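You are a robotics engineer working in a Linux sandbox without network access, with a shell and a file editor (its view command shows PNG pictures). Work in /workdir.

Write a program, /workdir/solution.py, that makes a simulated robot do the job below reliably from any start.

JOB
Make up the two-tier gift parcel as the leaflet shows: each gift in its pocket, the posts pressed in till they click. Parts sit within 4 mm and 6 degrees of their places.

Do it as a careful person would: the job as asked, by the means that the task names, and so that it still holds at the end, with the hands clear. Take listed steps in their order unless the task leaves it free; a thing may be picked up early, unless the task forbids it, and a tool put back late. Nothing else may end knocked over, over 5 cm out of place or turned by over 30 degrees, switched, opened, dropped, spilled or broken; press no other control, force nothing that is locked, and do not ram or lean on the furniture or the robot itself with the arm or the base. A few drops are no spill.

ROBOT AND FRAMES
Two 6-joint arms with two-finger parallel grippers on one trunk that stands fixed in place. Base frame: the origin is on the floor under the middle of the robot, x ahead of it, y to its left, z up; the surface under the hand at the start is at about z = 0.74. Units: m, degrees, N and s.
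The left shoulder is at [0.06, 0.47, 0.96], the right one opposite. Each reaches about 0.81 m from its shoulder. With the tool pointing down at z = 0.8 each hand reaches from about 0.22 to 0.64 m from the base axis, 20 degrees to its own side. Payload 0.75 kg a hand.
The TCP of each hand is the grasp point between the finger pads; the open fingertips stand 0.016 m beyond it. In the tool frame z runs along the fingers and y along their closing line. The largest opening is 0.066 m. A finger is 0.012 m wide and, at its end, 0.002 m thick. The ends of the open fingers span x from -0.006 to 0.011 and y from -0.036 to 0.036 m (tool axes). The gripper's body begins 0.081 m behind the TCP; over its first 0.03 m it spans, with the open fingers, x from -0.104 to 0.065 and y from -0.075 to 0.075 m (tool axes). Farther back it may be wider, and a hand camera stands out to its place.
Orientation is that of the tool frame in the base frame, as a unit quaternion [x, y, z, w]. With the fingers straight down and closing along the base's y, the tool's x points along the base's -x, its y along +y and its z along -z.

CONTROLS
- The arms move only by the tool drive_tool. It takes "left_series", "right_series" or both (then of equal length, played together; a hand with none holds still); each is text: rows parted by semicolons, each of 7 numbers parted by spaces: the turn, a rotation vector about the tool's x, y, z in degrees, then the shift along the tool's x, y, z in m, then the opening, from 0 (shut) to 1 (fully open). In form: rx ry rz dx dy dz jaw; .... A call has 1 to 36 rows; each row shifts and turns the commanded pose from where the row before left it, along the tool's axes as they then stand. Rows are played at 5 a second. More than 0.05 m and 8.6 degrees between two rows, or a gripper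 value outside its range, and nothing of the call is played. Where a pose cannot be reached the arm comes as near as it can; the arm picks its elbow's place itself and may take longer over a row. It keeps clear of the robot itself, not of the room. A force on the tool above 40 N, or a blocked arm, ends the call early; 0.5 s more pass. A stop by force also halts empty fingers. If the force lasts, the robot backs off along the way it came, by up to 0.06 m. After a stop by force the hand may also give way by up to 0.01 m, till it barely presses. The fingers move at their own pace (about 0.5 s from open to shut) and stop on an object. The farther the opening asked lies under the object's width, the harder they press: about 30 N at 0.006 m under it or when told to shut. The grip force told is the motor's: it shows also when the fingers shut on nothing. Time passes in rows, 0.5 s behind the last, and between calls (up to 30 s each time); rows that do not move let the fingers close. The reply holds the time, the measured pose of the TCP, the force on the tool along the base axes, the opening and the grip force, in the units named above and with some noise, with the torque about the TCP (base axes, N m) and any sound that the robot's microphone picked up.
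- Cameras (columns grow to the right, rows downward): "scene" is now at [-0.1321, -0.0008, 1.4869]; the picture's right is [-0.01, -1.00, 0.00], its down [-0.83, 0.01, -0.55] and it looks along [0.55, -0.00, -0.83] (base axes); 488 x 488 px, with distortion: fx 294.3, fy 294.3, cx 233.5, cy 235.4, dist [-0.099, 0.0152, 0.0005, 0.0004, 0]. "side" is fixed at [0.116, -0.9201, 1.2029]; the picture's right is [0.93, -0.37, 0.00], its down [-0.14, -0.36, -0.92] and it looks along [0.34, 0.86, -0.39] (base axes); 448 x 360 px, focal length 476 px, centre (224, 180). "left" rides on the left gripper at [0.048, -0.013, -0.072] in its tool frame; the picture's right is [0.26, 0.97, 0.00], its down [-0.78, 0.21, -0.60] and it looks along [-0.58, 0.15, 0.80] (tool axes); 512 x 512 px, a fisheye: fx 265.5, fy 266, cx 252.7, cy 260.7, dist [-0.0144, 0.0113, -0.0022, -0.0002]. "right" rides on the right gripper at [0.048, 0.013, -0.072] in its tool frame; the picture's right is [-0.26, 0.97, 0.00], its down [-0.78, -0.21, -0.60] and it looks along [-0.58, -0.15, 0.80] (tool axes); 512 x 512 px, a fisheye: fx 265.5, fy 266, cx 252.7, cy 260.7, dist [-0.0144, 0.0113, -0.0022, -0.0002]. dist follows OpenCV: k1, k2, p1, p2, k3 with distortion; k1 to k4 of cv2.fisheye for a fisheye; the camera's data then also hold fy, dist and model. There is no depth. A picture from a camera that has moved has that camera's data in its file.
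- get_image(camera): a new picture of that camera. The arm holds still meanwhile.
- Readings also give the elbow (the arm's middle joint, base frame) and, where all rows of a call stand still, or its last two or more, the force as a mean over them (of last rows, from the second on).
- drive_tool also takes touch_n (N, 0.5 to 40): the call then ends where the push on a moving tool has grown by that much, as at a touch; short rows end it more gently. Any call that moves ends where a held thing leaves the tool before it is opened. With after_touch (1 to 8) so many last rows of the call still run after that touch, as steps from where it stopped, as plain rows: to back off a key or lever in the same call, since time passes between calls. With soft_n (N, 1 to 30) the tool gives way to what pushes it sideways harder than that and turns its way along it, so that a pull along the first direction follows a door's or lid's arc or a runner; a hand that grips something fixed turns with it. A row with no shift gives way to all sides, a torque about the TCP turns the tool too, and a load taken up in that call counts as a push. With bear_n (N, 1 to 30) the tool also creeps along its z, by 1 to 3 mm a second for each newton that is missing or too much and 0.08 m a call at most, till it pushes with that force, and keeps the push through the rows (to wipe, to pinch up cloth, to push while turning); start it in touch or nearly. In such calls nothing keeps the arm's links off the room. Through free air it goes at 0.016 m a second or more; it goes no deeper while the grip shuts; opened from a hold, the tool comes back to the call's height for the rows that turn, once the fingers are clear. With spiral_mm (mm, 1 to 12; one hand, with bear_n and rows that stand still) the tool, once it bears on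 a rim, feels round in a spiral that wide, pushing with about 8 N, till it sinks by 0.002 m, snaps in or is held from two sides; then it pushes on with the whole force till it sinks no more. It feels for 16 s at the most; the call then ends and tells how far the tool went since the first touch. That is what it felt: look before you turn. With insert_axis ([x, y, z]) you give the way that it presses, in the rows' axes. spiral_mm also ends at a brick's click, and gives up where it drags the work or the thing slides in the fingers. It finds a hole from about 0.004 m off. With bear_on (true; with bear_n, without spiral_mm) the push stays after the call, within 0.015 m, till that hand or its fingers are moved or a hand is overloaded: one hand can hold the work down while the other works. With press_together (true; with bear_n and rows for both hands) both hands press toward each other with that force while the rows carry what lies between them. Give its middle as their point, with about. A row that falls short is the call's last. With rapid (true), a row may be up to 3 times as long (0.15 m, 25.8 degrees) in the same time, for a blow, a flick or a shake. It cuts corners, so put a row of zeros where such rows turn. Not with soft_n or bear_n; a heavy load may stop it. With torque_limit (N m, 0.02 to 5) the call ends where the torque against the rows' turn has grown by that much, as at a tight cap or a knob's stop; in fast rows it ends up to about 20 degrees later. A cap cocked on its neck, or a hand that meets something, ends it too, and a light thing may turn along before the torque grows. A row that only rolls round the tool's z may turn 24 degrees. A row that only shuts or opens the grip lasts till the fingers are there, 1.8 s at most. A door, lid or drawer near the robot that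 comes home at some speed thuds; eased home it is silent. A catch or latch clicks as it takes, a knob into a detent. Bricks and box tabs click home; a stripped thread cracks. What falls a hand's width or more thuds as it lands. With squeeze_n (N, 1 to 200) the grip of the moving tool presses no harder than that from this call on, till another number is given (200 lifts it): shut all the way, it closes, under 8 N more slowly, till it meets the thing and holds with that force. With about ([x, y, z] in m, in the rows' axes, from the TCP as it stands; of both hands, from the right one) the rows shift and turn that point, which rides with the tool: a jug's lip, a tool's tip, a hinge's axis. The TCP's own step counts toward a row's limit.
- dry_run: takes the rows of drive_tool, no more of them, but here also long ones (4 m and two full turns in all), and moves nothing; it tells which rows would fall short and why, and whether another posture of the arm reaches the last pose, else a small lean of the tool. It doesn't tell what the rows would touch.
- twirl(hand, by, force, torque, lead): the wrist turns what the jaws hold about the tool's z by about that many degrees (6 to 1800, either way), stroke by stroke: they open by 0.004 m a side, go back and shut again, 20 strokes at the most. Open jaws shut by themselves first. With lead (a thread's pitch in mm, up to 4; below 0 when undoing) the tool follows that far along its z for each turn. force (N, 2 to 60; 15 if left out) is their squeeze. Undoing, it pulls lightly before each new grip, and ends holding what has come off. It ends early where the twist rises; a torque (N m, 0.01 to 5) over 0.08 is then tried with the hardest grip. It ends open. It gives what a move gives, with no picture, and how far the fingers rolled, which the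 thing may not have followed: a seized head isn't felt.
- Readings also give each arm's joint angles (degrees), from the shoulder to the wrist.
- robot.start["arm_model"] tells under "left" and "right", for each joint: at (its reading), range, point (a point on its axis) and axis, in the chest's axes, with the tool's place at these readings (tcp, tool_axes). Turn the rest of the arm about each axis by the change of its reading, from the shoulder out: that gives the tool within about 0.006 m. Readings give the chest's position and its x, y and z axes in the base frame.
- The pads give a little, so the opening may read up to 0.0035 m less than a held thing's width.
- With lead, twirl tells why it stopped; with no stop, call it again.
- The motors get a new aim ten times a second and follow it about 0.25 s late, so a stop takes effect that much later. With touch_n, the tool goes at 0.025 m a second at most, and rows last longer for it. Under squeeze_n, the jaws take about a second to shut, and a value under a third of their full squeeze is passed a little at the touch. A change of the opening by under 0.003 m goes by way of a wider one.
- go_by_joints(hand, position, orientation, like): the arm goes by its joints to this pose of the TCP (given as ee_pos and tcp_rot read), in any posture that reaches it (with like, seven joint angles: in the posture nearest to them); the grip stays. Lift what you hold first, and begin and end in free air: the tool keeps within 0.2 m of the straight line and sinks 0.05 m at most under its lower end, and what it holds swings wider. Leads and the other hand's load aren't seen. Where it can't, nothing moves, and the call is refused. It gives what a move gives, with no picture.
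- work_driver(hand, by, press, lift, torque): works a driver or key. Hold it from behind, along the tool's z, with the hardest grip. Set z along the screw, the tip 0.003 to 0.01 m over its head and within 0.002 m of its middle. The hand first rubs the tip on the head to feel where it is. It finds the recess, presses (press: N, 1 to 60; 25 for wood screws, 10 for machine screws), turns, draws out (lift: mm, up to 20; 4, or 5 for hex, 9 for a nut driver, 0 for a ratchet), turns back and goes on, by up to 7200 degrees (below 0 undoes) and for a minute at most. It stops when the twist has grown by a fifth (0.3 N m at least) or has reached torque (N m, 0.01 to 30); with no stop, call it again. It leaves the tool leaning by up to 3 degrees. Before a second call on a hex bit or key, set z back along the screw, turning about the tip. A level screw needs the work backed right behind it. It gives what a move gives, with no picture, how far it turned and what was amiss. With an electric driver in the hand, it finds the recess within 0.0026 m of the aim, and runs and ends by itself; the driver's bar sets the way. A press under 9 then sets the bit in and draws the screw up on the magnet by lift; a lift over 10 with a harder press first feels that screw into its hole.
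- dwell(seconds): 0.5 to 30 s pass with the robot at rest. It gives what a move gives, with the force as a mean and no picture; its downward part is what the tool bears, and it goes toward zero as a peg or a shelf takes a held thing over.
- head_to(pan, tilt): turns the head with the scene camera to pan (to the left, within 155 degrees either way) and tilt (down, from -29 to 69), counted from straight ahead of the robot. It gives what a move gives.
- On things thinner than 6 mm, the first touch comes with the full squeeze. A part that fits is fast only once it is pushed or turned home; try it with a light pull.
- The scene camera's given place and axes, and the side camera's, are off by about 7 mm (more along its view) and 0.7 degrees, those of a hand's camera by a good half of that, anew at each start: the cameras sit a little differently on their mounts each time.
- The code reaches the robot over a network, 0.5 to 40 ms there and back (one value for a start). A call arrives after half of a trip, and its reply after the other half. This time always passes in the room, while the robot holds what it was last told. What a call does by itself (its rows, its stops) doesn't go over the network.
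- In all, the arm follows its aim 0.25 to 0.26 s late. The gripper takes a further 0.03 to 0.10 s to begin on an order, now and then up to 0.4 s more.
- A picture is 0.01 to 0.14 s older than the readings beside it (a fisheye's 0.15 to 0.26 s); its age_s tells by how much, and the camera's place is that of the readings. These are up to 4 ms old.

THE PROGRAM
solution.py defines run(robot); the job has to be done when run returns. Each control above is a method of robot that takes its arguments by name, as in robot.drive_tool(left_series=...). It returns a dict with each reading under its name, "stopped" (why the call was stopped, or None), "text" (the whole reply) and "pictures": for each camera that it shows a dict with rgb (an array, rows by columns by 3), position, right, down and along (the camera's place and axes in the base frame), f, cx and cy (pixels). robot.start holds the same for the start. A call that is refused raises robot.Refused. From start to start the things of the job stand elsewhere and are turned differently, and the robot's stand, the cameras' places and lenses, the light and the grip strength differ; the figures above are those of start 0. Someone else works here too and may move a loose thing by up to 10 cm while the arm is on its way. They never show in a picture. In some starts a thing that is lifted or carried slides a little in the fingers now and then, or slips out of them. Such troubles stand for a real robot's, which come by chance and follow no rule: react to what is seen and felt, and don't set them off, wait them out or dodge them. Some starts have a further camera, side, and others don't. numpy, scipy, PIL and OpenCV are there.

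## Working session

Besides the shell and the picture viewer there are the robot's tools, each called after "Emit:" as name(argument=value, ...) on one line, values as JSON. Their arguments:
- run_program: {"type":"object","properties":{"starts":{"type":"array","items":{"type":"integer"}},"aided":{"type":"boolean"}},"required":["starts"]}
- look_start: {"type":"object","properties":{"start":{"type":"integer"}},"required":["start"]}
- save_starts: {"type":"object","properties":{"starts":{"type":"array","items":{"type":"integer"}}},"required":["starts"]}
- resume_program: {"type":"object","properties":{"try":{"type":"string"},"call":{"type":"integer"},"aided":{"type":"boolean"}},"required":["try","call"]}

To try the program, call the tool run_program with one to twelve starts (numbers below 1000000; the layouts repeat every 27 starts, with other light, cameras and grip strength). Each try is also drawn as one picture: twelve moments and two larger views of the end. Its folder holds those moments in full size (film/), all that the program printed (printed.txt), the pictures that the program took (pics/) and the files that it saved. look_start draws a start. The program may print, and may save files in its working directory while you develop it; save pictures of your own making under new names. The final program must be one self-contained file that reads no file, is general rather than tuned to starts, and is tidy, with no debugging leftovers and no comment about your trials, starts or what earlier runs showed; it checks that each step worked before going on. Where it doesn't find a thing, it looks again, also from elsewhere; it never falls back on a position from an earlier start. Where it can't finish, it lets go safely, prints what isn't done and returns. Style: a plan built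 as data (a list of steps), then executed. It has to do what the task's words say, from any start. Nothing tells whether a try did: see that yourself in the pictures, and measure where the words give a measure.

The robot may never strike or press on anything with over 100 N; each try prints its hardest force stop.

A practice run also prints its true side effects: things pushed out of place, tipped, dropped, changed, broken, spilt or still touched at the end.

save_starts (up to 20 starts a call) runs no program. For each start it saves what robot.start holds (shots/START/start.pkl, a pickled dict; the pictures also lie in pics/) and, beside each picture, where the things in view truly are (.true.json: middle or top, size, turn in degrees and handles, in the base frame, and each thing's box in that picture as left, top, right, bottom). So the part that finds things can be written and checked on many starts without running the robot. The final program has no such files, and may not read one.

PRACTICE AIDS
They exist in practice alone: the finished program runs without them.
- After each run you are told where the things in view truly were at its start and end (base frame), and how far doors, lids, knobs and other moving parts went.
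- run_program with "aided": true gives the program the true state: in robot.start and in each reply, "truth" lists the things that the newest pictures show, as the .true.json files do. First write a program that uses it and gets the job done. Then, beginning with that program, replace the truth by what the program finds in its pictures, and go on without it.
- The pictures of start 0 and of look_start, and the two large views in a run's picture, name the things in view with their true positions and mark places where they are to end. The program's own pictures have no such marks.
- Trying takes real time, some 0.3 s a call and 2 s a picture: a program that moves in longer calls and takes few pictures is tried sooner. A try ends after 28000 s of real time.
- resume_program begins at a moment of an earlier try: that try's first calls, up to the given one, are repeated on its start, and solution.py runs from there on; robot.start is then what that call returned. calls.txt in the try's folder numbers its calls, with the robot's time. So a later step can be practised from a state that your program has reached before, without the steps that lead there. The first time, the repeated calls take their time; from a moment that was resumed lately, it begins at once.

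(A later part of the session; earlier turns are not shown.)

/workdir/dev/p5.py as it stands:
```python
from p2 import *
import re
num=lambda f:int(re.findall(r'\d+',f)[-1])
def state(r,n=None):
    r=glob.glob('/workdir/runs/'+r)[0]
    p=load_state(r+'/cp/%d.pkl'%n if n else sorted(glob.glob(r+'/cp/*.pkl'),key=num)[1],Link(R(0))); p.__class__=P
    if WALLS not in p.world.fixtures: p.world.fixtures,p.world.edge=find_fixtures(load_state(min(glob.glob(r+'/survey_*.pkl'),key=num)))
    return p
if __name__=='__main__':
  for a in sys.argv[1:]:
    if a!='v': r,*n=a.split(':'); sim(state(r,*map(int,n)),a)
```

```bash
cd /workdir/dev; wc -l src/*; cat fin.py; cat mk.sh; python3 fin.py
```

```text
    31 src/a_head.py
    95 src/b_geometry.py
   133 src/c_shapes.py
   307 src/d_arm.py
   176 src/e_vision.py
   303 src/f_kinds.py
   295 src/g_finding.py
   274 src/h_world.py
   212 src/i_planning.py
   536 src/j_packer.py
  2362 total
import glob,re,ast,collections
s=''.join(open(f).read() for f in sorted(glob.glob('/workdir/dev/src/*.py')))
s='\n'.join(l for l in s.split('\n') if not l.endswith('#D'))
s=re.sub(r'\n{2,}(# -{20})',r'\n\n\n\1',s); s=re.sub(r'\n{4,}','\n\n\n',s).rstrip()+'\n'
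open('/workdir/solution.py','w').write(s)
t=ast.parse(s); print(len(s.splitlines()),'lines; long',[i+1 for i,l in enumerate(s.splitlines()) if len(l)>120 or l!=l.rstrip()])
print('debug',re.findall(r'\b(?:trace\w*|shot|keep|checkpoint|six|off)\(|\.note\b|track\.loose|#D',s))
c=collections.Counter(re.findall(r'[A-Za-z_]\w*',s))
d={n.name for n in ast.walk(t) if isinstance(n,(ast.FunctionDef,ast.ClassDef))}|{n.id for n in ast.walk(t) if isinstance(n,ast.Name)and isinstance(n.ctx,ast.Store)}|{n.attr for n in ast.walk(t) if isinstance(n,ast.Attribute)and isinstance(n.ctx,ast.Store)}|{(a.asname or a.name) for n in ast.walk(t) if isinstance(n,(ast.Import,ast.ImportFrom)) for a in n.names}
used={n.id for n in ast.walk(t) if isinstance(n,ast.Name)and isinstance(n.ctx,ast.Load)}|{n.attr for n in ast.walk(t) if isinstance(n,ast.Attribute)and isinstance(n.ctx,ast.Load)}
print('unused',sorted(d-used))
for f in ast.walk(t):
    if isinstance(f,ast.FunctionDef):
        st={n.id for n in ast.walk(f) if isinstance(n,ast.Name)and isinstance(n.ctx,ast.Store)}|{a.arg for a in f.args.args}; ld={n.id for n in ast.walk(f) if isinstance(n,ast.Name)and isinstance(n.ctx,ast.Load)}
        if st-ld-{'_','self'}: print(' ',f.name,st-ld-{'_','self'})
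import builtins,symtable
top=symtable.symtable(s,'s','exec'); G={x.get_name() for x in top.get_symbols() if x.is_assigned() or x.is_imported() or x.is_namespace()}|set(dir(builtins))
def walk(tb):
    for x in tb.get_symbols():
        if x.is_global() and x.get_name() not in G: print('UNDEFINED',tb.get_name(),x.get_name())
    for ch in tb.get_children(): walk(ch)
walk(top)
# usage: mk.sh STOP RESUME
cd /workdir/dev; (echo "import os; os.environ['OMP_NUM_THREADS']=os.environ['OPENBLAS_NUM_THREADS']='1'"; cat src/*.py h.py dbg.py; echo "STOP=${1:-9}; RESUME={$2}"; [ -n "$3" ] && cat $3) > ../solution.py; python3 -m py_compile ../solution.py
2328 lines; long []
debug []
unused ['_', 'run']
  outline {'eye'}
  contrast {'kinds'}
  contrast {'view'}
```

```bash
cd /workdir/dev; cat src/j_packer*
```

```text
# ---------------------------------------------------------------- the work

UNKNOWN = Solid(block((150, 900), (-750, 750), (0, 120)), pitch=1.0), shift(z=TABLE)      # where a lost part may be
ARM_GAP = 35 * MM
SLIP = 22 * MM      # a load is carried so much higher, as it may slide in the fingers
# How far a held part may be off, along the tool's axes: if it has stayed put, and if it has slid.
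IN_HAND = spread(1, 0.6, 1, 0.5, 1, 0.5), spread(6, 0.6, 6, 0.7, 7, 0.7)
ASKEW = spread(1.5, 1.5, 1.5, 3, 1, 3), spread(5, 3, 5, 14, 3, 14)
WATCHED = spread(2, 2, 2, 1, 1.5, 1), spread(6, 3, 6, 2, 7, 2)
ROLLING = spread(2, 2, 2, 3, 1.5, 1), spread(6, 3, 6, 9, 7, 2)
SURVEY = {"left": [(0.33, 0.02), (0.58, 0.02), (0.66, 0.25), (0.48, 0.22),
                   (0.33, 0.25), (0.36, 0.48), (0.52, 0.48), (0.68, 0.46)],
          "right": [(0.5, -0.45), (0.52, -0.25), (0.58, -0.05), (0.36, -0.05)]}


def viewpoints(arm, target, rise, nearest):
    """Poses from which a hand's camera shows a point, with the bearing and the cost of each."""
    bearing, slope, distance, roll = grid(range(-105, 106, 15), range(30, 81, 10), (0, 0.04, 0.1, 0.17), (-30, 0, 30)).T
    tools = (shift(*target) @ turn("z", heading(target - arm.shoulder) + bearing) @ turn("y", 90 + slope)
             @ turn("z", 90 + roll) @ shift(z=-nearest - distance) @ turn("x", -18) @ inverse(arm.mount))
    costs, chosen = abs(slope - rise) / 15 + 20 * distance + abs(roll) / 60, arm.reaches(tools)
    return tools[chosen], bearing[chosen], costs[chosen]


class Packer:
    """The skills from which the plan is made."""

    def __init__(self, robot):
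        self.link, self.world = Link(robot), World()
        self.arms = [Arm(self.link, side) for side in SHOULDERS]
        self.sited = False
        self.taken_from = None      # the pose at which the last part was picked up
        self.whim = 0.0             # grows with each failure, so that another grasp is tried
        self.surveys = 0            # each one looks from another side

    # ------------------------------------------------------------ going and looking

    def swing(self, arm, joints):
        """Goes to joint angles high above the table, before anything on it is known."""
        poses = arm.forward(np.linspace(arm.joints, joints, int(abs(joints - arm.joints).max() / 7) + 3)[1:])
        arm.follow(arm.nearest(shift(z=np.maximum(BLIND_HEIGHT - poses[:, 2, 3], 0)) @ poses), rests=2)

    def rise(self, arm, joints, height):
        """The way straight up from joint angles to a height."""
        pose = arm.forward(joints)
        climb = max(height - pose[2, 3], 0)
        return arm.nearest(shift(z=np.linspace(0, climb, int(climb / 0.025) + 2)) @ pose)

    def route(self, arm, start, goal, terrain):
        """Joint angles that lead up, across at the lowest of the clearest heights, and down."""
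        routes = []
        for height in np.arange(0.78, 1.2, 0.02):
            up, down = self.rise(arm, start, height), self.rise(arm, goal, height)[::-1]
            across = np.linspace(up[-1], down[0], 3 * int(abs((up[-1] - down[0]) / [4, 4, 5, 7, 7, 8]).max()) + 4)
            skin = arm.skin(across, arm.width)
            if arm.load:
                sunk = shift(z=-SLIP) @ arm.forward(across) @ arm.load.local
                skin = np.hstack([skin, carry(sunk, arm.load.kind.shell)])
            cramped = terrain.hits(skin, 3).any(1)
            routes.append((cramped.sum(), np.r_[up[1:], across[::3], down]))
            if not cramped.any():
                break
        return min(routes, key=first)[1]

    def travel(self, arm, joints, more=()):
        """Goes to joint angles, after the other arm has made way."""
        if abs(self.other(arm).joints - PARKED[self.other(arm).side]).max() > 8 and joints is not PARKED[arm.side]:
            self.park(self.other(arm), more)
        arm.follow(self.route(arm, arm.joints, joints, Terrain([*self.world.bodies([arm.load]), *more])), rests=2)
        if norm(arm.skin(arm.joints, OPENING) - arm.skin(joints, OPENING))[:len(BODY_SKIN)].max() > 14 * MM:
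            trace('  ASTRAY',arm.joints-joints)  #D
            arm.aim_known = False
            arm.anchor()
            arm.slide(arm.forward(joints), rests=2)

    def park(self, arm, more=()):
        self.travel(arm, PARKED[arm.side], more)

    def look(self, arm):
        return View(self.link.picture(arm.side), arm)

    def look_at(self, arm, target, bearing=0):
        """A view of a point, as nearly as can be from the given side of the arm."""
        terrain = Terrain([*self.world.bodies(), UNKNOWN])
        tools, bearings, costs = viewpoints(arm, target, 55, 0.25)
        for joints in arm.solve(tools[np.argsort(costs + abs(bearings - bearing) / 30)]):
            skin = arm.skin(joints[None], OPENING)
            if not terrain.hits(skin, 3).any() and (self.world.fixtures or (abs(skin[..., :2]) < BLIND_REACH).all()):
                arm.set_jaw(OPENING, rests=0)
                self.travel(arm, joints, [UNKNOWN])
                return [self.look(arm)]
        return []

    def watch(self, holder, rim):
        """Two views of an arm's load and of the rim below it, taken by the other arm from unlike sides."""
        arm, part, terrain = self.other(holder), holder.load, Terrain(self.world.bodies())
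        marks = carry(part.pose, part.kind.skin)
        marks = marks[marks[:, 2] <= np.percentile(marks[:, 2], 30) + 5 * MM]
        marks = np.r_[marks, marks * [1, 1, 0] + [0, 0, rim + 3 * MM]]
        stroke = holder.nearest(shift(z=np.arange(-0.03, 0.07, 0.03)) @ holder.pose)
        taken = cKDTree(np.vstack(holder.skin(stroke, OPENING)))

        def meets(joints):
            return np.isfinite(taken.query(arm.skin(joints, OPENING), distance_upper_bound=ARM_GAP)[0]).any(1)

        target = np.r_[marks.mean(0)[:2], marks[:, 2].min()]
        tools, bearings, costs = viewpoints(arm, target, 40, 0.14 + 0.7 * part.kind.radius)
        postures, screens = arm.solve(tools), [*self.world.screens([part]), *holder.bodies()]
        costs[terrain.hits(arm.skin(postures, OPENING), 3).any(1) | meets(postures)] = np.inf
        for index in np.flatnonzero(np.isfinite(costs)):
            costs[index] += 8 * hidden(carry(tools[index], arm.mount[:3, 3]), marks, screens).mean()
        alike, views = 6 * np.cos(np.radians(bearings[:, None] - bearings)) ** 2, []
        with_other = (alike + costs).min(1, initial=np.inf)
        arm.set_jaw(OPENING, rests=0)
        while len(views) < 2 and np.isfinite(costs).any():
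            index = (costs + with_other).argmin()
            costs[index], path = np.inf, self.route(arm, arm.joints, postures[index], terrain)
            if not meets(np.r_[path, self.route(arm, postures[index], PARKED[arm.side], terrain)]).any():
                arm.follow(path, rests=2)
                views.append(self.look(arm))
                with_other = alike[index]
        return views

    def other(self, arm):
        return self.arms[arm is self.arms[0]]

    def nearest_arm(self, pose):
        return min(self.arms, key=lambda arm: norm(arm.shoulder - pose[:3, 3]))

    # ------------------------------------------------------------ getting to know the table

    def spot_trays(self, side):
        """The rough poses of the trays, from the head's camera."""
        self.link.call("head_to", pan=8 * side, tilt=48)
        scene, poses = View(self.link.picture("scene")), {}
        for tray, ground in (LARGE_TRAY, TABLE), (SMALL_TRAY, TABLE + BOARD):
            poses[tray] = spot_tray(scene, tray, ground + tray.foot, list(poses.items()))
        return poses

    def calibrate(self, side):
        """Finds the trays, and from many views of them the errors of the arms and their cameras."""
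        for arm in self.arms:
            arm.anchor()
            self.swing(arm, PARKED[arm.side])
        poses, sightings = self.spot_trays(side), []
        left, right = self.arms
        for arm, counts in (right, {SMALL_TRAY: 4, LARGE_TRAY: 6}), (left, {LARGE_TRAY: 8}):
            views = []
            for tray, count in counts.items():
                for joints in calibration_postures(arm, poses[tray][:3, 3], count):
                    self.swing(arm, joints)
                    views.append(self.look(arm))
                poses[tray], fits = sight_both_ways(views[-count:], tray, poses[tray])
                sightings += [(arm, tray, found) for found in fits]
            calibrate_mount(arm, views)
            arm.balance = colour_balance(views)
            if arm is right:
                self.swing(arm, PARKED[arm.side])
        self.world.parts = [Part(tray, pose) for tray, pose in calibrate_arms(self.arms, sightings, poses)]
        for arm, _, found in sightings:
            found.views[0].attach(arm)
        return [found.views[0] for _, _, found in sightings]

    def survey(self):
        """Looks over the whole table, checks the known parts and seeks the others."""
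        world, side = self.world, np.sin(2 * self.surveys)
        self.surveys += 1
        views = [] if world.parts else self.calibrate(side)
        for arm in self.arms:
            for place in SURVEY[arm.side]:
                views += self.look_at(arm, np.r_[place, TABLE + 0.02], 35 * side)
        fixtures, edge = find_fixtures(views)
        if world.under_way:
            del fixtures[LEAFLET]
        else:
            world.edge = edge
        world.fixtures.update(fixtures)
        keep('survey',views)  #D
        large, small, *others = world.parts
        for tray in [small] if small.seat else [large, small]:
            if any(part.host is tray for part in others) or not world.refit(tray, views, VERY_SURE):
                views += self.find_again(tray, views)
        if small.seat:
            large.pose, small.local = small.pose @ inverse(small.seat.local), small.seat.local
        for part in others:
            world.confirm(part, views)
        doubtful = world.seek(views, 1.2 * SURE, world.seek(views, 1.5 * SURE))
        for (_, pose), bearing in itertools.product(doubtful, (-50, 0, 50)):
            views += self.look_at(self.nearest_arm(pose), pose[:3, 3], bearing)
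        if doubtful: keep('survey',views)  #D
        world.seek(views, 0.75 * SURE, doubtful)
        if world.lacking():
            raise Trouble(f"a {world.lacking()[0].name} is not found")

    def look_round(self, pose):
        """Views of a place from four sides."""
        return [view for arm, side in itertools.product(self.arms[::-1], (-45, 45))
                for view in self.look_at(arm, pose[:3, 3], side)]

    def find_again(self, tray, views):
        """Fits a tray from near: where it stood, else where the views suggest that it has gone. Gives the new views."""
        world, closer = self.world, self.look_round(tray.pose)
        sureness = world.refit(tray, closer) or SURE * world.shows_contents(tray, closer)
        if sureness < VERY_SURE:
            others = [body for body in world.bodies([tray, tray.host]) if isinstance(body[0], Tray)]
            stood, yaws = tray.pose, heading(tray.pose[:3, 0]) + np.arange(-60, 61, 3)
            suggested = match_tray(views, tray.kind, stood[2, 3], yaws, others)[1]
            if norm((suggested - stood)[:3, 3]) > 0.05:
                closer += self.look_round(suggested)
            tray.pose = suggested
            if not world.refit(tray, closer, max(1.4 * sureness, FAIRLY_SURE)):
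                tray.pose = stood
                if not sureness:
                    raise Trouble(f"the {tray.kind.name} is not found")
        return closer

    def inspect(self, seats):
        """Looks at the parcel from four sides, and checks that the parts sit in their seats."""
        parts = [part for part in self.world.parts if part.seat in seats and not self.world.covered(part)]
        if parts:
            views = self.look_round(parts[0].host.pose)
            self.world.refit(parts[0].host, views)
            for part in parts:
                self.world.confirm(part, views)
                if not part.seat:
                    raise Trouble(f"the {part.kind.name} does not sit in its place")

    def stand_clear(self):
        for arm in self.arms:
            self.park(arm, [UNKNOWN])

    # ------------------------------------------------------------ handling

    def hover_over(self, arm, tool):
        """Takes the open hand to the lowest clear place above a pose."""
        hovers = arm.nearest(shift(z=np.arange(0.055, 0.25, 0.01)) @ tool)
        arm.set_jaw(OPENING, rests=0)
        self.travel(arm, hovers[Terrain(self.world.bodies()).hits(arm.skin(hovers, OPENING), 3)[:, -1].argmin()])
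        arm.anchor()

    def pinch(self, arm, tool, opening):
        """Lowers the open hand to a pose and shuts it."""
        upward = unit(np.cross(np.cross(tool[:3, 1], [0, 0, 1]), tool[:3, 1]))
        arm.set_jaw(opening, rests=int(opening < OPENING))
        approach = [shift(*height * upward) @ tool for height in (LIFT, 10 * MM)]
        short = arm.slide(*approach, step=7 * MM, rests=1, learn=True)
        arm.slide(tool, step=5 * MM, rests=1, trim=np.clip(0.9 * short, -1, 1))
        trace('  at grasp',off(arm.pose,tool),short,'F',arm.push)  #D
        if norm((arm.pose - tool)[:3, 3]) > 9 * MM:
            raise Trouble(f"the {arm.side} hand does not get down to its part")
        arm.set_jaw(0)

    def pick(self, move):
        """Looks at the part from above, grasps it and lifts it."""
        arm, part, grasp, world = move.arm, move.part, move.grasp, self.world
        tool = part.pose @ grasp.pose
        self.hover_over(arm, tool)
        if not world.refit(part, [self.look(arm)], VERY_SURE if isinstance(part.kind, Tray) else FAIRLY_SURE):
            world.forget(part)
            raise Trouble(f"the {part.kind.name} has moved")
        planned, tool = tool, part.pose @ grasp.pose
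        if norm((tool - planned)[:3, 3]) > 5 * MM or angle_between(tool, planned) > 4:
            raise Shifted(f"the {part.kind.name} is not quite where it was")
        self.pinch(arm, tool, grasp.opening)
        trace('  closed %.1f of %.1f'%(arm.width*1e3,grasp.width*1e3),off(arm.pose,tool))  #D
        if not max(grasp.width - 5.5 * MM, 0.7 * MM) < arm.width < grasp.width + (3 + 0.7 * grasp.skew) * MM:
            raise Trouble(f"the fingers missed the {part.kind.name}")
        arm.held_width, self.taken_from, world.under_way = arm.width, part.pose, True
        arm.load, part.local, part.host = part, grasp.flush(inverse(arm.pose) @ part.pose), arm

    def lift(self, arm, height=LIFT):
        arm.slide(shift(z=height) @ arm.pose, step=5 * MM, rests=1)

    def check_grip(self, arm, views, doubts=IN_HAND, landmarks=()):
        """Fits the held part anew, as it may have slid in the fingers; tells whether it was seen well."""
        part, screens = arm.load, [*self.world.screens([arm.load]), *fingers_at(arm.pose, arm.width)]
        sureness, pose = track(part.kind, part.pose, views, screens, doubts, axes=arm.pose, landmarks=landmarks)
        if sureness < FAIRLY_SURE and len(views) > 1 and isinstance(part.kind, Painted):
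            found = find_in_hand(part.kind, part.pose, arm.pose, views, screens)
            trace('  sought in hand %.2f'%found[0])  #D
            if found[0] > SURE:
                sureness, pose = track(part.kind, found[1], views, screens, doubts, axes=arm.pose, landmarks=landmarks)
        trace('  in hand',len(views),'%.2f'%sureness,six(inverse(arm.pose)@pose@inverse(part.local)),'w %.1f'%(arm.width*1e3),'loose'*track.loose,*(refine.note if landmarks else ())); [shot(v,'hand %s %.2f'%(part.kind.name,sureness),(part.kind,pose),(part.kind,part.pose)) for v in views]  #D
        if sureness > 0.5 * FAIRLY_SURE:
            part.pose = pose
        return sureness > FAIRLY_SURE

    def release(self, arm, opening, host=None, seat=None):
        """Lets go and draws the hand up."""
        arm.load.attach(host, seat)
        arm.load = None
        arm.set_jaw(opening)
        arm.slide(shift(z=2 * LIFT) @ arm.pose, step=8 * MM, rests=2)
        arm.anchor()

    def hover(self, arm, goal, depth):
        self.travel(arm, arm.nearest(shift(z=depth + LIFT) @ goal @ inverse(arm.load.local)))

    def put(self, arm, goal, opening, depth=0.0, doubts=IN_HAND):
        """Carries the load to a goal and lets go of it there."""
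        self.lift(arm)
        self.hover(arm, goal, depth)
        if not self.check_grip(arm, [self.look(arm)], doubts):
            self.check_grip(arm, [*self.watch(arm, TABLE), self.look(arm)], doubts)
        arm.poise(goal, depth)
        arm.land(goal, depth)
        trace('  set down, short %.1f'%((arm.load.pose-goal)[2,3]*1e3))  #D
        self.release(arm, opening)

    def set_down(self, move):
        """Picks a part up and sets it down elsewhere on the table."""
        self.pick(move)
        self.put(move.arm, move.way[-1], move.grasp.opening, doubts=ASKEW if move.grasp.skew else IN_HAND)
        if not self.world.refit(move.part, [self.look(move.arm)]):
            self.world.forget(move.part)
            raise Trouble(f"the {move.part.kind.name} did not stay where it was put")

    def nudge(self, move):
        """Pushes a part round with the shut fingers, and seeks it anew."""
        arm, tool = move.arm, move.part.pose @ move.grasp.pose
        self.hover_over(arm, tool)
        if self.world.refit(move.part, [self.look(arm)]):
            self.pinch(arm, move.part.pose @ move.grasp.pose, 0.0)
            arm.slide(move.way[-1] @ move.grasp.pose, step=3 * MM, rests=1)
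            trace('  nudged',off(arm.pose,move.way[-1] @ move.grasp.pose),arm.reply['left_force'])  #D
            self.lift(arm, 2 * LIFT)
        self.world.forget(move.part)
        self.survey()

    def let_go(self):
        """After a mishap: puts back what a hand still holds, and draws the hands up."""
        for arm in sorted(self.arms, key=lambda each: each.load is not None):
            if arm.load and arm.holds:
                in_holder = arm.load.kind in HOLDER_PLACES and lean(self.taken_from) < 10
                self.put(arm, self.taken_from, arm.width + 14 * MM, 14 * MM * in_holder)
            elif arm.load:
                arm.load.host, arm.load.local, arm.load = None, self.taken_from, None
            arm.set_jaw(arm.width + 14 * MM)
            self.lift(arm, 2 * LIFT)
            arm.anchor()

    def recover(self):
        for _ in range(3):
            with contextlib.suppress(Trouble):
                return self.let_go()

    def line_up(self, arm, tray, local, depth, watched):
        """Poises the load over its place in a tray, after a look at both."""
        self.hover(arm, tray.pose @ local, depth)
        views = [self.look(arm)]
        seen = [self.check_grip(arm, views), self.world.refit(tray, views)]
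        arm.poise(tray.pose @ local, depth + SLIP * (not seen[0]))
        if watched or not all(seen):
            views = [*self.watch(arm, (tray.pose @ local)[2, 3] - arm.load.kind.foot + depth), self.look(arm)]
            if not (self.world.refit(tray, views) or seen[1] or self.world.shows_contents(tray, views)):
                raise Trouble(f"the {tray.kind.name} has moved")
            doubts = ROLLING if arm.load.kind is ARCH else WATCHED
            if not self.check_grip(arm, views, doubts, self.world.landmarks(tray)) and not seen[0] and not self.whim:
                raise Trouble(f"the {arm.load.kind.name} is not seen well in the hand")
        if not seen[0]:
            arm.poise(tray.pose @ local, depth)

    def insert(self, move, seat):
        """Picks a part up and sets it in its seat."""
        arm, part, world = move.arm, move.part, self.world
        tray = world.tray(seat.tray)
        local, plain = inverse(tray.pose) @ move.way[-1], part.kind in GIFTS and lean(part.pose) < 3
        self.pick(move)
        self.lift(arm)
        for attempt in range(5):
            self.line_up(arm, tray, local, seat.depth, attempt or not plain)
            goal, clicks = tray.pose @ local, self.link.clicks
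            short = arm.land(goal, seat.depth, TOUCH + attempt, (4 if seat.wedge else -8) * MM)
            trace('  LANDED',part.kind.name,'short %.1f'%(short*1e3),off(part.pose,goal))  #D
            if short < HOME and (not seat.clicks or arm.press_home(clicks)):
                break
            self.lift(arm)
            arm.anchor()
            part.local = move.grasp.flush(part.local)
        else:
            raise Trouble(f"the {part.kind.name} does not go in")
        if seat.wedge:
            arm.wedge(goal, seat.wedge)
            trace('  WEDGED',off(part.pose,goal),arm.lead)  #D
        part.pose = goal
        self.release(arm, move.grasp.opening, tray, seat)
        if not world.sits(part, [self.look(arm)]):
            self.inspect([seat])

    def set_aside(self, part, keep_free, depth=0):
        """Sets a gift down at a free spot; or else one that stands in the way of that."""
        move = plan_move(self.world, self.arms, part, None, True, keep_free, self.whim)
        if not move or depth > 3:
            raise Trouble(f"the {part.kind.name} is in the way")
        trace_move(move,'aside')  #D
        if move.blockers:
            self.set_aside(move.blockers[0], np.r_[keep_free, move.swept], depth + 1)
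        else:
            self.set_down(move)

    # ------------------------------------------------------------ the steps

    def site_tray(self):
        """Sets the large tray down where both arms reach its places well."""
        if self.sited or self.whim > 1:
            return
        for _ in range(8):
            move = plan_site(self.world, self.arms)
            if move: trace_move(move,'site')  #D
            if not move or not move.blockers:
                break
            self.set_aside(move.blockers[0], move.swept)
        if move and not move.blockers:
            arm, tray = move.arm, move.part
            self.pick(move)
            way = [shift(z=20 * MM) @ pose @ inverse(tray.local) for pose in (tray.pose, *move.way)]
            arm.slide(way[0], step=3 * MM, rests=1)
            trace('  lifted',off(arm.pose,way[0]),arm.lead)  #D
            arm.slide(*way[1:], step=6 * MM, swivel=3, rests=2)
            trace('  carried',off(arm.pose,way[-1]),arm.lead)  #D
            self.check_grip(arm, [self.look(arm)])
            arm.poise(move.way[-1], 0.0)
            arm.land(move.way[-1], 0.0, TOUCH + 2)
            self.release(arm, move.grasp.opening)
            tray.pose = move.way[-1]
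            if not self.world.refit(tray, [self.look(arm)]):
                raise Trouble("the large tray did not stay where it was put")
        self.sited = True

    def make_room(self):
        """Sets aside the gifts that the parcel would hem in."""
        world, tray = self.world, self.world.tray(LARGE_TRAY)
        if self.whim > 1 or any(part.seat for part in world.parts):
            return
        for part in [part for kind in GIFTS for part in world.loose(kind)] * 2:
            if norm((part.pose - tray.pose)[:3, 3]) < 0.3 and hemmed_in(world, self.arms, part):
                self.set_aside(part, carry(tray.pose, 1.25 * LARGE_TRAY.points))

    def fill(self, seat):
        """Brings a part of the right kind to its seat."""
        world = self.world
        for _ in range(8):
            goal, parts = world.place_of(seat), world.loose(seat.kind)
            if not parts:
                raise Trouble(f"no {seat.kind.name} is found")
            for by_stages in False, True:
                moves = [plan_move(world, self.arms, part, goal, by_stages, whim=self.whim) for part in parts]
                move = min(filter(None, moves), key=lambda each: each.cost, default=None)
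                if move and move.cost < 2 * MOVE_COST + 1:
                    break
            if not move and seat.kind in GIFTS and lean(parts[0].pose) > 60:
                move = plan_nudge(world, self.nearest_arm(parts[0].pose), parts[0])
            if not move:
                raise Trouble(f"no way is found to bring the {seat.kind.name} to its place")
            trace_move(move,'fill')  #D
            if move.blockers:
                self.set_aside(move.blockers[0], move.swept)
            elif not move.grasp.width:
                self.nudge(move)
            elif norm(move.way[-1][:3, 3] - goal[:3, 3]) > MM:
                self.set_down(move)
            else:
                return self.insert(move, seat)
        raise Trouble(f"the {seat.kind.name} does not get nearer to its place")

    def fill_all(self, seats):
        """Fills seats, the farthest from the arm that brings their parts first."""
        shoulder = SHOULDERS["left" if seats[0].kind in GIFTS else "right"]
        for seat in sorted(seats, key=lambda each: -norm(self.world.place_of(each)[:3, 3] - shoulder)):
            if not self.world.seated(seat):
                checkpoint(self,seat.kind.name)  #D
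                self.fill(seat)


# ---------------------------------------------------------------- the plan

CARTONS = seats((TEA, COFFEE, DATES), LARGE_TRAY, CARTON_POCKETS)
JARS = seats((JAM, HONEY, JAM, HONEY), LARGE_TRAY, JAR_POCKETS)
POSTS = seats([POST] * 4, LARGE_TRAY, POST_HOLES, depth=14 * MM, clicks=True)
UPPER_TIER = Seat(SMALL_TRAY, LARGE_TRAY, shift(0, 35 * MM, 83 * MM + SMALL_TRAY.foot), 20 * MM)
SWEETS = seats((BLUE, PINK, ORANGE, PINK, BLUE), SMALL_TRAY, SWEET_POCKETS)
GREETING = seats([SIGN], SMALL_TRAY, [SLOT])
HANDLE = seats([ARCH], SMALL_TRAY, [SMALL_TRAY.insert], wedge=3.2)
LOWER_TIER = CARTONS + JARS + POSTS
ROWS = CARTONS, JARS, POSTS, [UPPER_TIER], SWEETS, GREETING, HANDLE
SEATS = sum(ROWS, [])

PLAN = [
    ("find the parts", Packer.survey),
    ("set the large tray within reach", Packer.site_tray),
    ("make room round it", Packer.make_room),
    ("put the cartons in the back row", Packer.fill_all, CARTONS),
    ("put the jars in the front row", Packer.fill_all, JARS),
    ("press the posts in till they click", Packer.fill_all, POSTS),
    ("check the lower tier", Packer.inspect, LOWER_TIER),
    ("set the small tray on the posts", Packer.fill_all, [UPPER_TIER]),
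    ("put the sweets in the small tray", Packer.fill_all, SWEETS),
    ("stand the sign in its slot", Packer.fill_all, GREETING),
    ("check the upper tier", Packer.inspect, SWEETS + GREETING),
    ("set the arch in its holes", Packer.fill_all, HANDLE),
    ("check the arch", Packer.inspect, HANDLE),
    ("take the hands away", Packer.stand_clear),
]
MISHAPS_PER_STEP = 6


def execute(packer, plan):
    """Works through the plan, from its top again after each mishap; gives the steps left undone."""
    mishaps, index = Counter(), 0
    while index < len(plan) and mishaps[index] < MISHAPS_PER_STEP:
        words, skill, *arguments = plan[index]
        try:
            checkpoint(packer,words)  #D
            skill(packer, *arguments)
            index += 1
        except Shifted:
            print('  SHIFTED')  #D
            mishaps[index] += 0.2
        except Trouble as trouble:
            print(f"Could not {words}: {trouble}.")
            packer.whim = 0.5 * int(mishaps[index])
            mishaps[index], index = mishaps[index] + 1, 0
            packer.recover()
    return plan[index:index + 1] + plan[max(index + 1, *mishaps, 0):]


def run(robot):
    packer = Packer(robot)
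    undone = execute(packer, PLAN)
    if undone:
        with contextlib.suppress(Trouble):
            packer.stand_clear()
        print("Not done: " + "; ".join(words for words, *_ in undone) + ".")
    else:
        print("The parcel is made up.")
```

```bash
cd /workdir/dev; cat src/i_planning.py; cd ..; tail -50 runs/053_start13/out.txt | cut -c1-200
```

```text
# ---------------------------------------------------------------- planning

MOVE_COST, ASIDE_COST = 3.0, 4.5
CRAMP_COSTS = np.array([0, 1.8, 0.5, 0.1, 0])     # by the margins that a finger keeps; the hand's body needs one more
LIFT = 30 * MM


@dataclass
class Move:
    """One carry of a part."""
    cost: float
    part: Part
    arm: Arm
    grasp: Grasp
    way: list               # poses of the part; the last is its goal
    blockers: list          # gifts that must be set aside first
    swept: np.ndarray       # points that the move needs free


def hand_costs(terrain, tools, openings):
    """How cramped the hand is at each pose, and what it would hit."""
    fingers = finger_skin(openings)
    points = carry(tools, np.concatenate([fingers, np.broadcast_to(BODY_SKIN, (len(tools), *BODY_SKIN.shape))], axis=1))
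    is_body = np.int8(np.arange(points.shape[1]) >= fingers.shape[1])
    hits = terrain.hits(points, is_body)
    costs = CRAMP_COSTS[np.maximum(terrain.room(points) - is_body, 0)].max(1) + ASIDE_COST * hits.sum(1)
    return np.where(hits[:, -1], np.inf, costs), hits


def workable(arm, tools):
    """Whether the arm reaches the poses from above, and can lift from them."""
    chosen = (tools[..., 2, 2] < -0.35) & (norm(arm.wrist(tools)) < FULL_REACH)
    chosen[chosen] = arm.reaches(tools[chosen]) & arm.reaches(shift(z=0.6 * LIFT) @ tools[chosen])
    return chosen


def askew_grasps(arm, part):
    """Grasps that reach farther: with the very fingertips, and the hand turned toward the line from the shoulder."""
    bearing, grasps = heading(part.pose[:3, 3] - arm.shoulder), []
    for symmetry, grasp in itertools.product(part.kind.symmetries[::1 if part.kind.turns else 2], part.kind.grasps):
        tool = turn("z", -bearing) @ part.pose @ symmetry @ grasp.pose
        for sway, back in grid((-14, 0, 14), (12, 18)) if tool[0, 2] > 0.55 and tool[2, 2] < -0.3 else ():
            wanted = (turn("z", sway) @ tool)[1, :3]
            skew = min(np.degrees(np.arccos(min(abs(wanted[1]), 1))), 22)
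            swing = twist(np.r_[0, 0, 0, unit(np.cross([0, wanted[1], 0], wanted)) * np.radians(skew)])
            grasps.append(Grasp(symmetry @ grasp.pose @ shift(z=8 * MM) @ swing @ shift(z=-back * MM), grasp.width,
                                min(grasp.opening + 0.5 * skew * MM, OPENING), grasp.cost + (back + skew) / 8, skew))
    tools = part.pose @ np.reshape([grasp.pose for grasp in grasps], (-1, 4, 4))
    return list(itertools.compress(grasps, workable(arm, tools)))


def hold_costs(arms, kind, grasps, pose, terrain):
    """The cost of holding a part at a pose: by arm, symmetry and grasp."""
    tools = pose @ kind.symmetries[:, None] @ np.array([grasp.pose for grasp in grasps])
    openings = np.array([grasp.opening for grasp in grasps])
    costs = np.full((len(arms), *tools.shape[:2]), np.inf)
    for index, arm in enumerate(arms):
        chosen = workable(arm, tools)
        cramp, _ = hand_costs(terrain, tools[chosen], openings[chosen.nonzero()[1]])
        costs[index][chosen] = arm.strain(tools[chosen]) + cramp
    return costs


def free_spots(world, terrain, kind, keep_free):
    """Level, open places: some that suit each arm, and some that both arms reach."""
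    places = np.c_[grid(*map(range, terrain.SHAPE)) * terrain.CELL + terrain.CORNER, np.zeros(terrain.SHAPE.prod())]
    places[:, 2] = terrain.under(places)
    heights = np.float32(places[:, 2]).reshape(terrain.SHAPE)
    empty = heights < TABLE + BOARD + 2 * MM
    empty[tuple(terrain.cells(keep_free).T)] = False
    even = cv2.morphologyEx(heights, cv2.MORPH_GRADIENT, np.ones((3, 3))) < 2 * MM
    room, flat = (cv2.distanceTransform(np.uint8(mask), cv2.DIST_L2, 3).ravel() * terrain.CELL
                  for mask in (empty, empty & even))
    suits = (flat > kind.radius) & (world.inland(places) > 0.06) & (abs(places[:, 1]) < 0.52)
    places, room = places[suits], np.minimum(room[suits], 0.12)
    left, right = (norm((places - shoulder)[:, :2]) for shoulder in SHOULDERS.values())
    return [spot for reach, count in ((left, 4), (right, 1), (np.maximum(left, right), 5))
            for spot in peaks(room - np.maximum(0.5 * (reach - 0.48), 0) - np.maximum(0.35 - reach, 0),
                              places, count, 0.06)]


def plan_move(world, arms, part, goal, by_stages, keep_free=np.zeros((0, 3)), whim=0.0):
    """The first move of the cheapest way for a part to its goal, or with no goal to any free spot.

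    By stages, the part may be set down on the way: to grasp it anew, stand it up or hand it over.
    """
    kind, terrain = part.kind, world.terrain([part])
    rests = [UPRIGHT] * (kind in GIFTS) + kind.rests[1:] * int(lean(part.pose) > 30)
    poses = [] if goal is None else [goal]
    for spot, rest in itertools.product(free_spots(world, terrain, kind, keep_free) if by_stages else [], rests):
        yaws = range(0, 360 // (kind.turns or 360), 15) if abs(rest[2, 2]) > 0.5 else range(0, 360, 30)
        poses += [shift(*spot) @ turn("z", yaw) @ kind.resting(rest, (0, 0, 0)) for yaw in yaws]
    far_arms = [arm for arm in arms if by_stages and norm(part.pose[:3, 3] - arm.shoulder) > 0.6]
    grasps = kind.grasps + [grasp for arm in far_arms for grasp in askew_grasps(arm, part)]
    holds = np.array([hold_costs(arms, kind, grasps, pose, terrain) for pose in [*poses, part.pose]])
    costs = holds.min(2)
    extras = MOVE_COST + np.array([grasp.cost for grasp in grasps]) + whim * np.random.rand(len(grasps))
    ends = np.full(len(costs), np.inf)
    if goal is None:
        ends[:-1] = np.minimum(costs[:-1, 0].min(1), ASIDE_COST)
    else:
        ends[0], costs[0, :, len(kind.grasps):] = 0.0, np.inf
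    to_go = ends
    for _ in range(4):
        onward = costs + to_go[:, None, None]
        totals = costs + extras + onward[:-1].min(0, initial=np.inf)
        to_go = np.minimum(ends, totals.min((1, 2)))
    if np.isinf(to_go[-1]):
        return None
    arm, index = np.unravel_index(totals[-1].argmin(), totals.shape[1:])
    stage, grasp = onward[:-1, arm, index].argmin(), grasps[index]
    taken, set_down = kind.symmetries[holds[[-1, stage], arm, :, index].argmin(1)]
    tools = np.array([part.pose @ taken, poses[stage] @ set_down]) @ grasp.pose
    hits = hand_costs(terrain, tools, np.full(2, grasp.opening))[1].any(0)
    way, swept = [poses[stage] @ set_down @ inverse(taken)], carry(tools, np.r_[BODY_SKIN, finger_skin(OPENING)])
    return Move(to_go[-1], part, arms[arm], replace(grasp, pose=taken @ grasp.pose), way,
                list(itertools.compress(terrain.movable, hits)), np.vstack(swept))


def plan_nudge(world, arm, part):
    """A sideways push at the near end of a lying gift that no grasp reaches, to turn that end toward the arm."""
    kind, terrain = part.kind, world.terrain([part])
    frame = shift(*part.pose[:3, 3]) @ turn("z", heading(part.pose[:3, 3] - arm.shoulder))
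    local = inverse(frame) @ part.pose
    near, flank, foot = carry(local, kind.corners).min(0)
    shorter = np.copysign(1, local[0, 2] * local[1, 2])
    shorter *= getattr(plan_nudge,'way',1)  #D
    for side, tilt, height in itertools.product((shorter, -shorter), range(20, 61, 5), (12 * MM, 18 * MM)):
        stroke = shift(0.7 * near, side * np.linspace(flank - 26 * MM, 8 * MM, 9), foot + height)
        tools = frame @ stroke @ turn("y", 180 - tilt) @ shift(z=-FINGERS[1].corners[:, 2].max())
        pushed = carry(frame @ shift(0, side * 25 * MM, 2 * BOARD) @ local, kind.shell)
        hits = np.r_[hand_costs(terrain, tools, np.zeros(len(tools)))[1], terrain.hits(pushed[None], 1)].any(0)
        if workable(arm, tools).all() and not hits[-1]:
            grasp = Grasp(inverse(part.pose) @ tools[0], 0.0, 0.0, 0.0)
            return Move(MOVE_COST, part, arm, grasp, [tools[-1] @ inverse(grasp.pose)],
                        list(itertools.compress(terrain.movable, hits)), np.vstack([*carry(tools, BODY_SKIN), pushed]))
    return None


def hemmed_in(world, arms, part):
    """Whether a part will be much harder to pick up once the parcel has grown, and perhaps crept a little nearer."""
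    site = world.tray(LARGE_TRAY).pose
    site = shift(*5 * MM * unit((part.pose - site)[:2, 3])) @ site
    parcel = [(seat.kind, site @ seat.in_parcel) for seat in LOWER_TIER + [UPPER_TIER] + SWEETS]
    grasps = part.kind.grasps + askew_grasps(arms[0], part)
    extras = [grasp.cost for grasp in grasps]
    now, later = (np.min(hold_costs(arms, part.kind, grasps, part.pose, world.terrain([part], more)) + extras)
                  for more in ([], parcel))
    return later > now + 1.5


def row_costs(arm, sites, row, bodies):
    """For each site of the large tray, how awkward it is to fill seats in turn, among bodies at the first site."""
    kind, total = row[0].kind, 0.0
    grasps = [(symmetry @ grasp.pose, grasp.opening, grasp.cost)
              for symmetry in kind.symmetries for grasp in kind.grasps]
    poses, openings, extras = map(np.array, zip(*grasps))
    for seat in row:
        tools = seat.in_parcel @ poses
        chosen = (tools[:, 2, 2] < -0.55) & (extras < 1)
        costs = extras[chosen] + hand_costs(Terrain(bodies), sites[0] @ tools[chosen], openings[chosen])[0]
        tools, costs = tools[chosen][np.isfinite(costs)], costs[np.isfinite(costs)]
        least = [(costs + arm.strain(site @ tools))[workable(arm, site @ tools)].min(initial=6.0) for site in sites]
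        total, bodies = total + np.square(least) / 1.5, [*bodies, (kind, sites[0] @ seat.in_parcel)]
    return total


def filling_costs(arms, sites):
    """For each site of the large tray, how awkward it is for the arms to fill the parcel there."""
    bodies, total = [(LARGE_TRAY, sites[0])], 0.0
    for row in ROWS:
        arm = arms[row[0].kind not in GIFTS]
        total += np.minimum(*(row_costs(arm, sites, order, bodies) for order in (row, row[::-1])))
        bodies += [(seat.kind, sites[0] @ seat.in_parcel) for seat in row]
    return total


def plan_site(world, arms):
    """The move that takes the large tray to where the arms best reach its places; None if it can stay."""
    tray = world.tray(LARGE_TRAY)
    terrain, rim = world.terrain([tray]), LARGE_TRAY.points[LARGE_TRAY.points[:, 2] < MM - LARGE_TRAY.foot]
    gap, sites = (world.fixtures[GIFT_BOARD][:3, 3] + world.fixtures[PARTS_BOARD][:3, 3]) / 2, [tray.pose]
    for y, yaw in grid(np.arange(-0.08, 0.08, 0.01), range(0, 360, 15)):
        xs = gap[0] - world.inland(gap) + np.arange(0.1, 0.22, 0.005)
        row = shift(xs, gap[1] + y, tray.pose[2, 3]) @ turn("z", yaw)
        on_table = world.inland(carry(row, LARGE_TRAY.corners)).min(1) > 10 * MM
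        sites += list(row[on_table & ~terrain.hits(carry(shift(z=12 * MM) @ row, rim), 2)[:, -1]][:1])
    sites = np.array(sites)
    costs = filling_costs(arms, sites) + angle_between(sites, tray.pose) / 90 + 2.0 * (np.arange(len(sites)) > 0)
    plan_site.note = (sites, costs)  #D
    best = None
    for index in np.argsort(costs)[:150]:
        for x, y in itertools.product((0, 0.5, 1), (0, -0.02, 0.02)):
            if costs[index] >= (best.cost if best else costs[0]):
                return best
            via = (1 - x) * tray.pose[:3, 3] + x * sites[index][:3, 3] + [0, y, 0]
            way = [tray.pose, *(shift(*(via - pose[:3, 3])) @ pose for pose in (tray.pose, sites[index])), sites[index]]
            poses = shift(z=20 * MM) @ np.vstack([[tray.pose], *(between(a, b, 8) for a, b in zip(way, way[1:]))])
            swept = carry(poses, rim)
            moved_off = norm(swept - swept[0]).max(1) > 15 * MM
            hits = terrain.hits(swept[moved_off], 2).any(0) | np.r_[terrain.hits(swept, 3).any(0)[:-1], False]
            cost = costs[index] + 1.2 * hits.sum() + 10 * abs(y)
            for arm in arms if not hits[-1] and cost < (best.cost if best else costs[0]) else ():
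                for grasp in LARGE_TRAY.grasps:
                    tools = poses[::4] @ grasp.pose
                    total = cost + arm.strain(tools).max() if arm.reaches(tools).all() else np.inf
                    if total < (best.cost if best else costs[0]) and abs(np.diff(arm.solve(tools), axis=0)).max() < 120:
                        blockers = list(itertools.compress(terrain.movable, hits))
                        best = Move(total, tray, arm, grasp, way[1:], blockers, np.vstack(swept))
    return best

     shot 303
     shot 304
  refit date carton 2 0.83 [-0.6  0.8  0.3 -0.  -0.  -0.3]  
     shot 305
     shot 306
  refit post 3 0.59 [-0.5  1.3  0.1  0.1  0.   0. ]  
     shot 307
     shot 308
  refit pink sweet carton 2 0.65 [-0.5  0.4  0.7 -0.1  0.  -1.3]  
     shot 309
     shot 310
  refit post 4 0.65 [-0.4  0.9  0.5  0.   0.1  0.1]  
     shot 311
     shot 312
  refit post 3 0.63 [ 0.5  0.  -0.2  0.  -0.1 -0.3]  
     shot 313
     shot 314
  refit blue sweet carton 2 0.48 [-0.3  0.9  0.3  0.  -0.   0.2]  
     shot 315
     shot 316
  refit jam jar 3 0.58 [-0.8  0.6  0.5 -0.1 -0.  -0. ]  
     shot 317
     shot 318
  refit honey jar 3 0.42 [ 0.6  0.4  0.1 -0.   0.  -0. ]  
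     shot 319
     shot 320
  refit honey jar 2 0.33 [0.3 0.4 0.1 0.  0.1 0. ]  
     shot 321
     shot 322
  refit arch 3 0.43 [-1.8 -0.1  0.4  0.1 -0.1  0.5]  
     shot 323
     shot 324
  refit orange sweet carton 2 0.72 [-0.   0.4  0.2 -0.1 -0.  -0.8]  
     shot 325
     shot 326
  refit tea carton 4 0.87 [-0.1  0.3  0.1 -0.2  0.1  0.3]  
     shot 327
     shot 328
  refit blue sweet carton 4 0.76 [-0.2  0.5  0.2 -0.1 -0.   0.3]  
     shot 329
     shot 330
  refit jam jar 2 0.46 [-0.5  0.1  0.2 -0.   0.2 -0.2]  unsettled
     shot 331
     shot 332
  refit coffee carton 6 0.58 [ 1.1  0.5  1.8 -0.1 -0.   0. ]  
     shot 333
     shot 334
== CP 438 trial t 1070.4 cpu 240 05:19:47
== CP 438 set the large tray within reach t 1070.4 cpu 240 05:19:47
== CP 438 end t 1070.4 cpu 240 05:19:47
```

```bash
cd /workdir; grep -vE 'shot|refit|sought|cand' runs/053_start13/out.txt | sed -n '/743.2 376.2/,$p' | cut -c1-220 | head -70; cat dev/x9.py
```

```text
  find coffee carton 0.56 [743.2 376.2 755.7] lean 91 +
##  coffee carton [743.2 376.2 755.7] angle to radial -42 graspable True
== CP 241 set the large tray within reach t 579.5 cpu 156 05:13:20
 SITE large tray right cost 5.7 w8 (460 32 l0 y169) tilt 6 (422 28 l0 y180) tilt 6 
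  at grasp [1.7 1.5 1.1 0.3 0.1 0.1] [-0.1 -0.  -0.3  0.1  0.3 -0.1] F 1.8
  closed 7.1 of 7.7 [ 2.3  2.1  0.6  0.6 -0.1 -0.1]
  lifted [ -2.5  -3.  -15.3  -0.9   0.9  -0.1] [-0.1 -5.7 -1.1 -0.1  0.4  0.2]
  carried [ -3.1  -7.4 -18.   -1.5   1.3  -0.3] [ 0.1 -5.5 -0.9  0.1  0.5 -0.4]
  in hand 1 0.77 [-0.2  0.8 -0.1  0.7 -1.1  0.3] w 7.1 
   land h10.1 [ 0.4 -0.4] [-0.3  0.2  0.3] F [-5.9, -10.0, -3.2] [-1.2 -0.5]
   land h10.1 [0.9 0.5] [-0.1  0.1  0.3] F [1.0, 2.0, -2.6] [-1.1 -0.4]
   land h8.7 [0.8 0.5] [0.  0.  0.3] F [2.0, 2.3, -2.4] [-1.  -0.6]
   land h7.0 [0.  0.1] [-0.3 -0.1  0.2] F [0.9, 1.7, -2.2] [-0.9 -0.6]
   land h5.8 [-0.6  0.3] [-0.   0.1 -0.1] F [-0.2, -1.8, -3.1] [-0.8 -0.7]
   land h3.2 [ 0.3 -0.1] [-0.2 -0.2 -0.3] F [-1.7, -3.1, -3.0] [-0.9 -0.7]
   land h2.1 [ 0.  -0.3] [-0.3 -0.1 -0.1] F [-4.6, -8.9, -3.0] [-0.8 -0.7]
   land h0.6 [-0.   0.1] [-0.3 -0.1  0. ] F [-3.8, -5.6, -0.6] [-0.8 -0.5]
   land h0.5 [0.2 0.6] [-0.1 -0.2  0. ] F [0.9, 0.9, -1.5] [-0.7 -0.4]
   land h0.5 [0.3 0.6] [-0.1 -0.2  0. ] F [2.1, 2.9, 5.5] [-0.5 -0.4]
== CP 263 fill t 627.4 cpu 161 05:13:57
 FILL coffee carton left cost 29.0 w56 (743 376 l91 y40) tilt 53 (750 398 l90 y90) tilt 54 
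  at grasp [ 4.6  2.4 13.   0.2 -1.6  0.1] [-0.   0.2  0.2  0.1  0.2 -0.4] F 11.4
Could not fill: the left hand does not get down to its part.
== CP 272 find the parts t 655.0 cpu 165 05:14:14
== CP 298 trial t 710.6 cpu 176 05:15:03
== CP 298 set the large tray within reach t 710.6 cpu 176 05:15:03
== CP 298 fill t 710.6 cpu 176 05:15:03
 FILL coffee carton left cost 24.1 w56 (745 376 l90 y42) tilt 48 (694 374 l90 y90) tilt 48 
  at grasp [ 3.5  0.3 10.5  0.3 -1.2  0.1] [-0.1  0.1  0.2  0.5 -0.2 -0.8] F 8.9
Could not fill: the left hand does not get down to its part.
== CP 307 find the parts t 744.7 cpu 181 05:15:26
== CP 333 trial t 800.7 cpu 193 05:16:25
== CP 333 set the large tray within reach t 800.7 cpu 193 05:16:25
== CP 333 fill t 800.7 cpu 193 05:16:25
 FILL coffee carton left cost 24.6 w56 (745 374 l90 y46) tilt 48 (694 374 l90 y90) tilt 48 
  at grasp [ 3.8 -0.1 10.6  0.1 -1.4 -0.1] [ 0.   0.   0.2 -0.  -0.1 -0.1] F 9.8
Could not fill: the left hand does not get down to its part.
== CP 342 find the parts t 834.9 cpu 197 05:16:46
== CP 368 trial t 891.1 cpu 209 05:17:29
== CP 368 set the large tray within reach t 891.1 cpu 209 05:17:29
== CP 368 fill t 891.1 cpu 209 05:17:29
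 FILL coffee carton left cost 24.7 w56 (748 372 l90 y48) tilt 42 (584 252 l90 y120) tilt 42 
  at grasp [ 2.6 -0.5  8.8 -0.1 -0.8 -0.1] [ 0.1  0.   0.2 -0.6 -0.1  0.6] F 7.8
Could not fill: the left hand does not get down to its part.
== CP 377 find the parts t 925.2 cpu 213 05:17:50
== CP 403 trial t 980.9 cpu 225 05:18:36
== CP 403 set the large tray within reach t 980.9 cpu 225 05:18:36
== CP 403 fill t 980.9 cpu 225 05:18:36
 FILL coffee carton left cost 24.3 w56 (750 370 l90 y49) tilt 42 (584 252 l90 y120) tilt 42 
  at grasp [ 4.9  2.4 12.5  0.1 -1.6  0.2] [-0.   0.1  0.4 -0.2 -0.3 -0.2] F 9.4
Could not fill: the left hand does not get down to its part.
== CP 412 find the parts t 1014.7 cpu 229 05:18:55
== CP 438 trial t 1070.4 cpu 240 05:19:47
== CP 438 set the large tray within reach t 1070.4 cpu 240 05:19:47
== CP 438 end t 1070.4 cpu 240 05:19:47

def trial(p):
    W=p.world; arm=p.arms[0]
    far=lambda:max((q for q in W.parts if q.kind in GIFTS and lean(q.pose)>60),key=lambda q:norm(q.pose[:3,3]-arm.shoulder))
    def show():
        q=far(); print('## ',q.kind.name,q.pose[:3,3]*1e3,'angle to radial %.0f'%((heading(q.pose[:3,2])-heading(q.pose[:3,3]-arm.shoulder)+90)%180-90),'graspable',bool(plan_move(W,p.arms,q,None,True)))
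    for way in -1,1,-1:
        show(); plan_nudge.way=way
        for _ in range(5):
            m=plan_nudge(W,arm,far())
            if not m or not m.blockers: break
            p.set_aside(m.blockers[0],m.swept)
        if m: trace_move(m,'nudge'); p.nudge(m)
    show(); plan_nudge.way=1; trial.kind=far().kind
def fill_it(p):
    s=[s for s in CARTONS if s.kind is trial.kind]
    if s and not p.world.seated(s[0]): p.fill(s[0])
PLAN[1:]=[('trial',lambda p:hasattr(trial,'kind') or trial(p)),PLAN[1],('fill',fill_it)]
```

```bash
cd /workdir/dev; timeout 500 python3 fk.py 042_start123:751 3 2>&1 | tail -25 | cut -c1-200; python3 fin.py; cp ../solution.py final_054.py
```

```text
042_start123:751 calls 70 5s [ -87.  -22.   27.  -29.   25. -102.] [ 62.  47. 106.  45. 109.  87.] [] []
3 calls 513 39s [-84. -22.  26. -69.  20. -89.] [ 75.  64. 144.  34. 112. 158.] [] []
2328 lines; long []
debug []
unused ['_', 'run']
  outline {'eye'}
  contrast {'kinds'}
  contrast {'view'}
```

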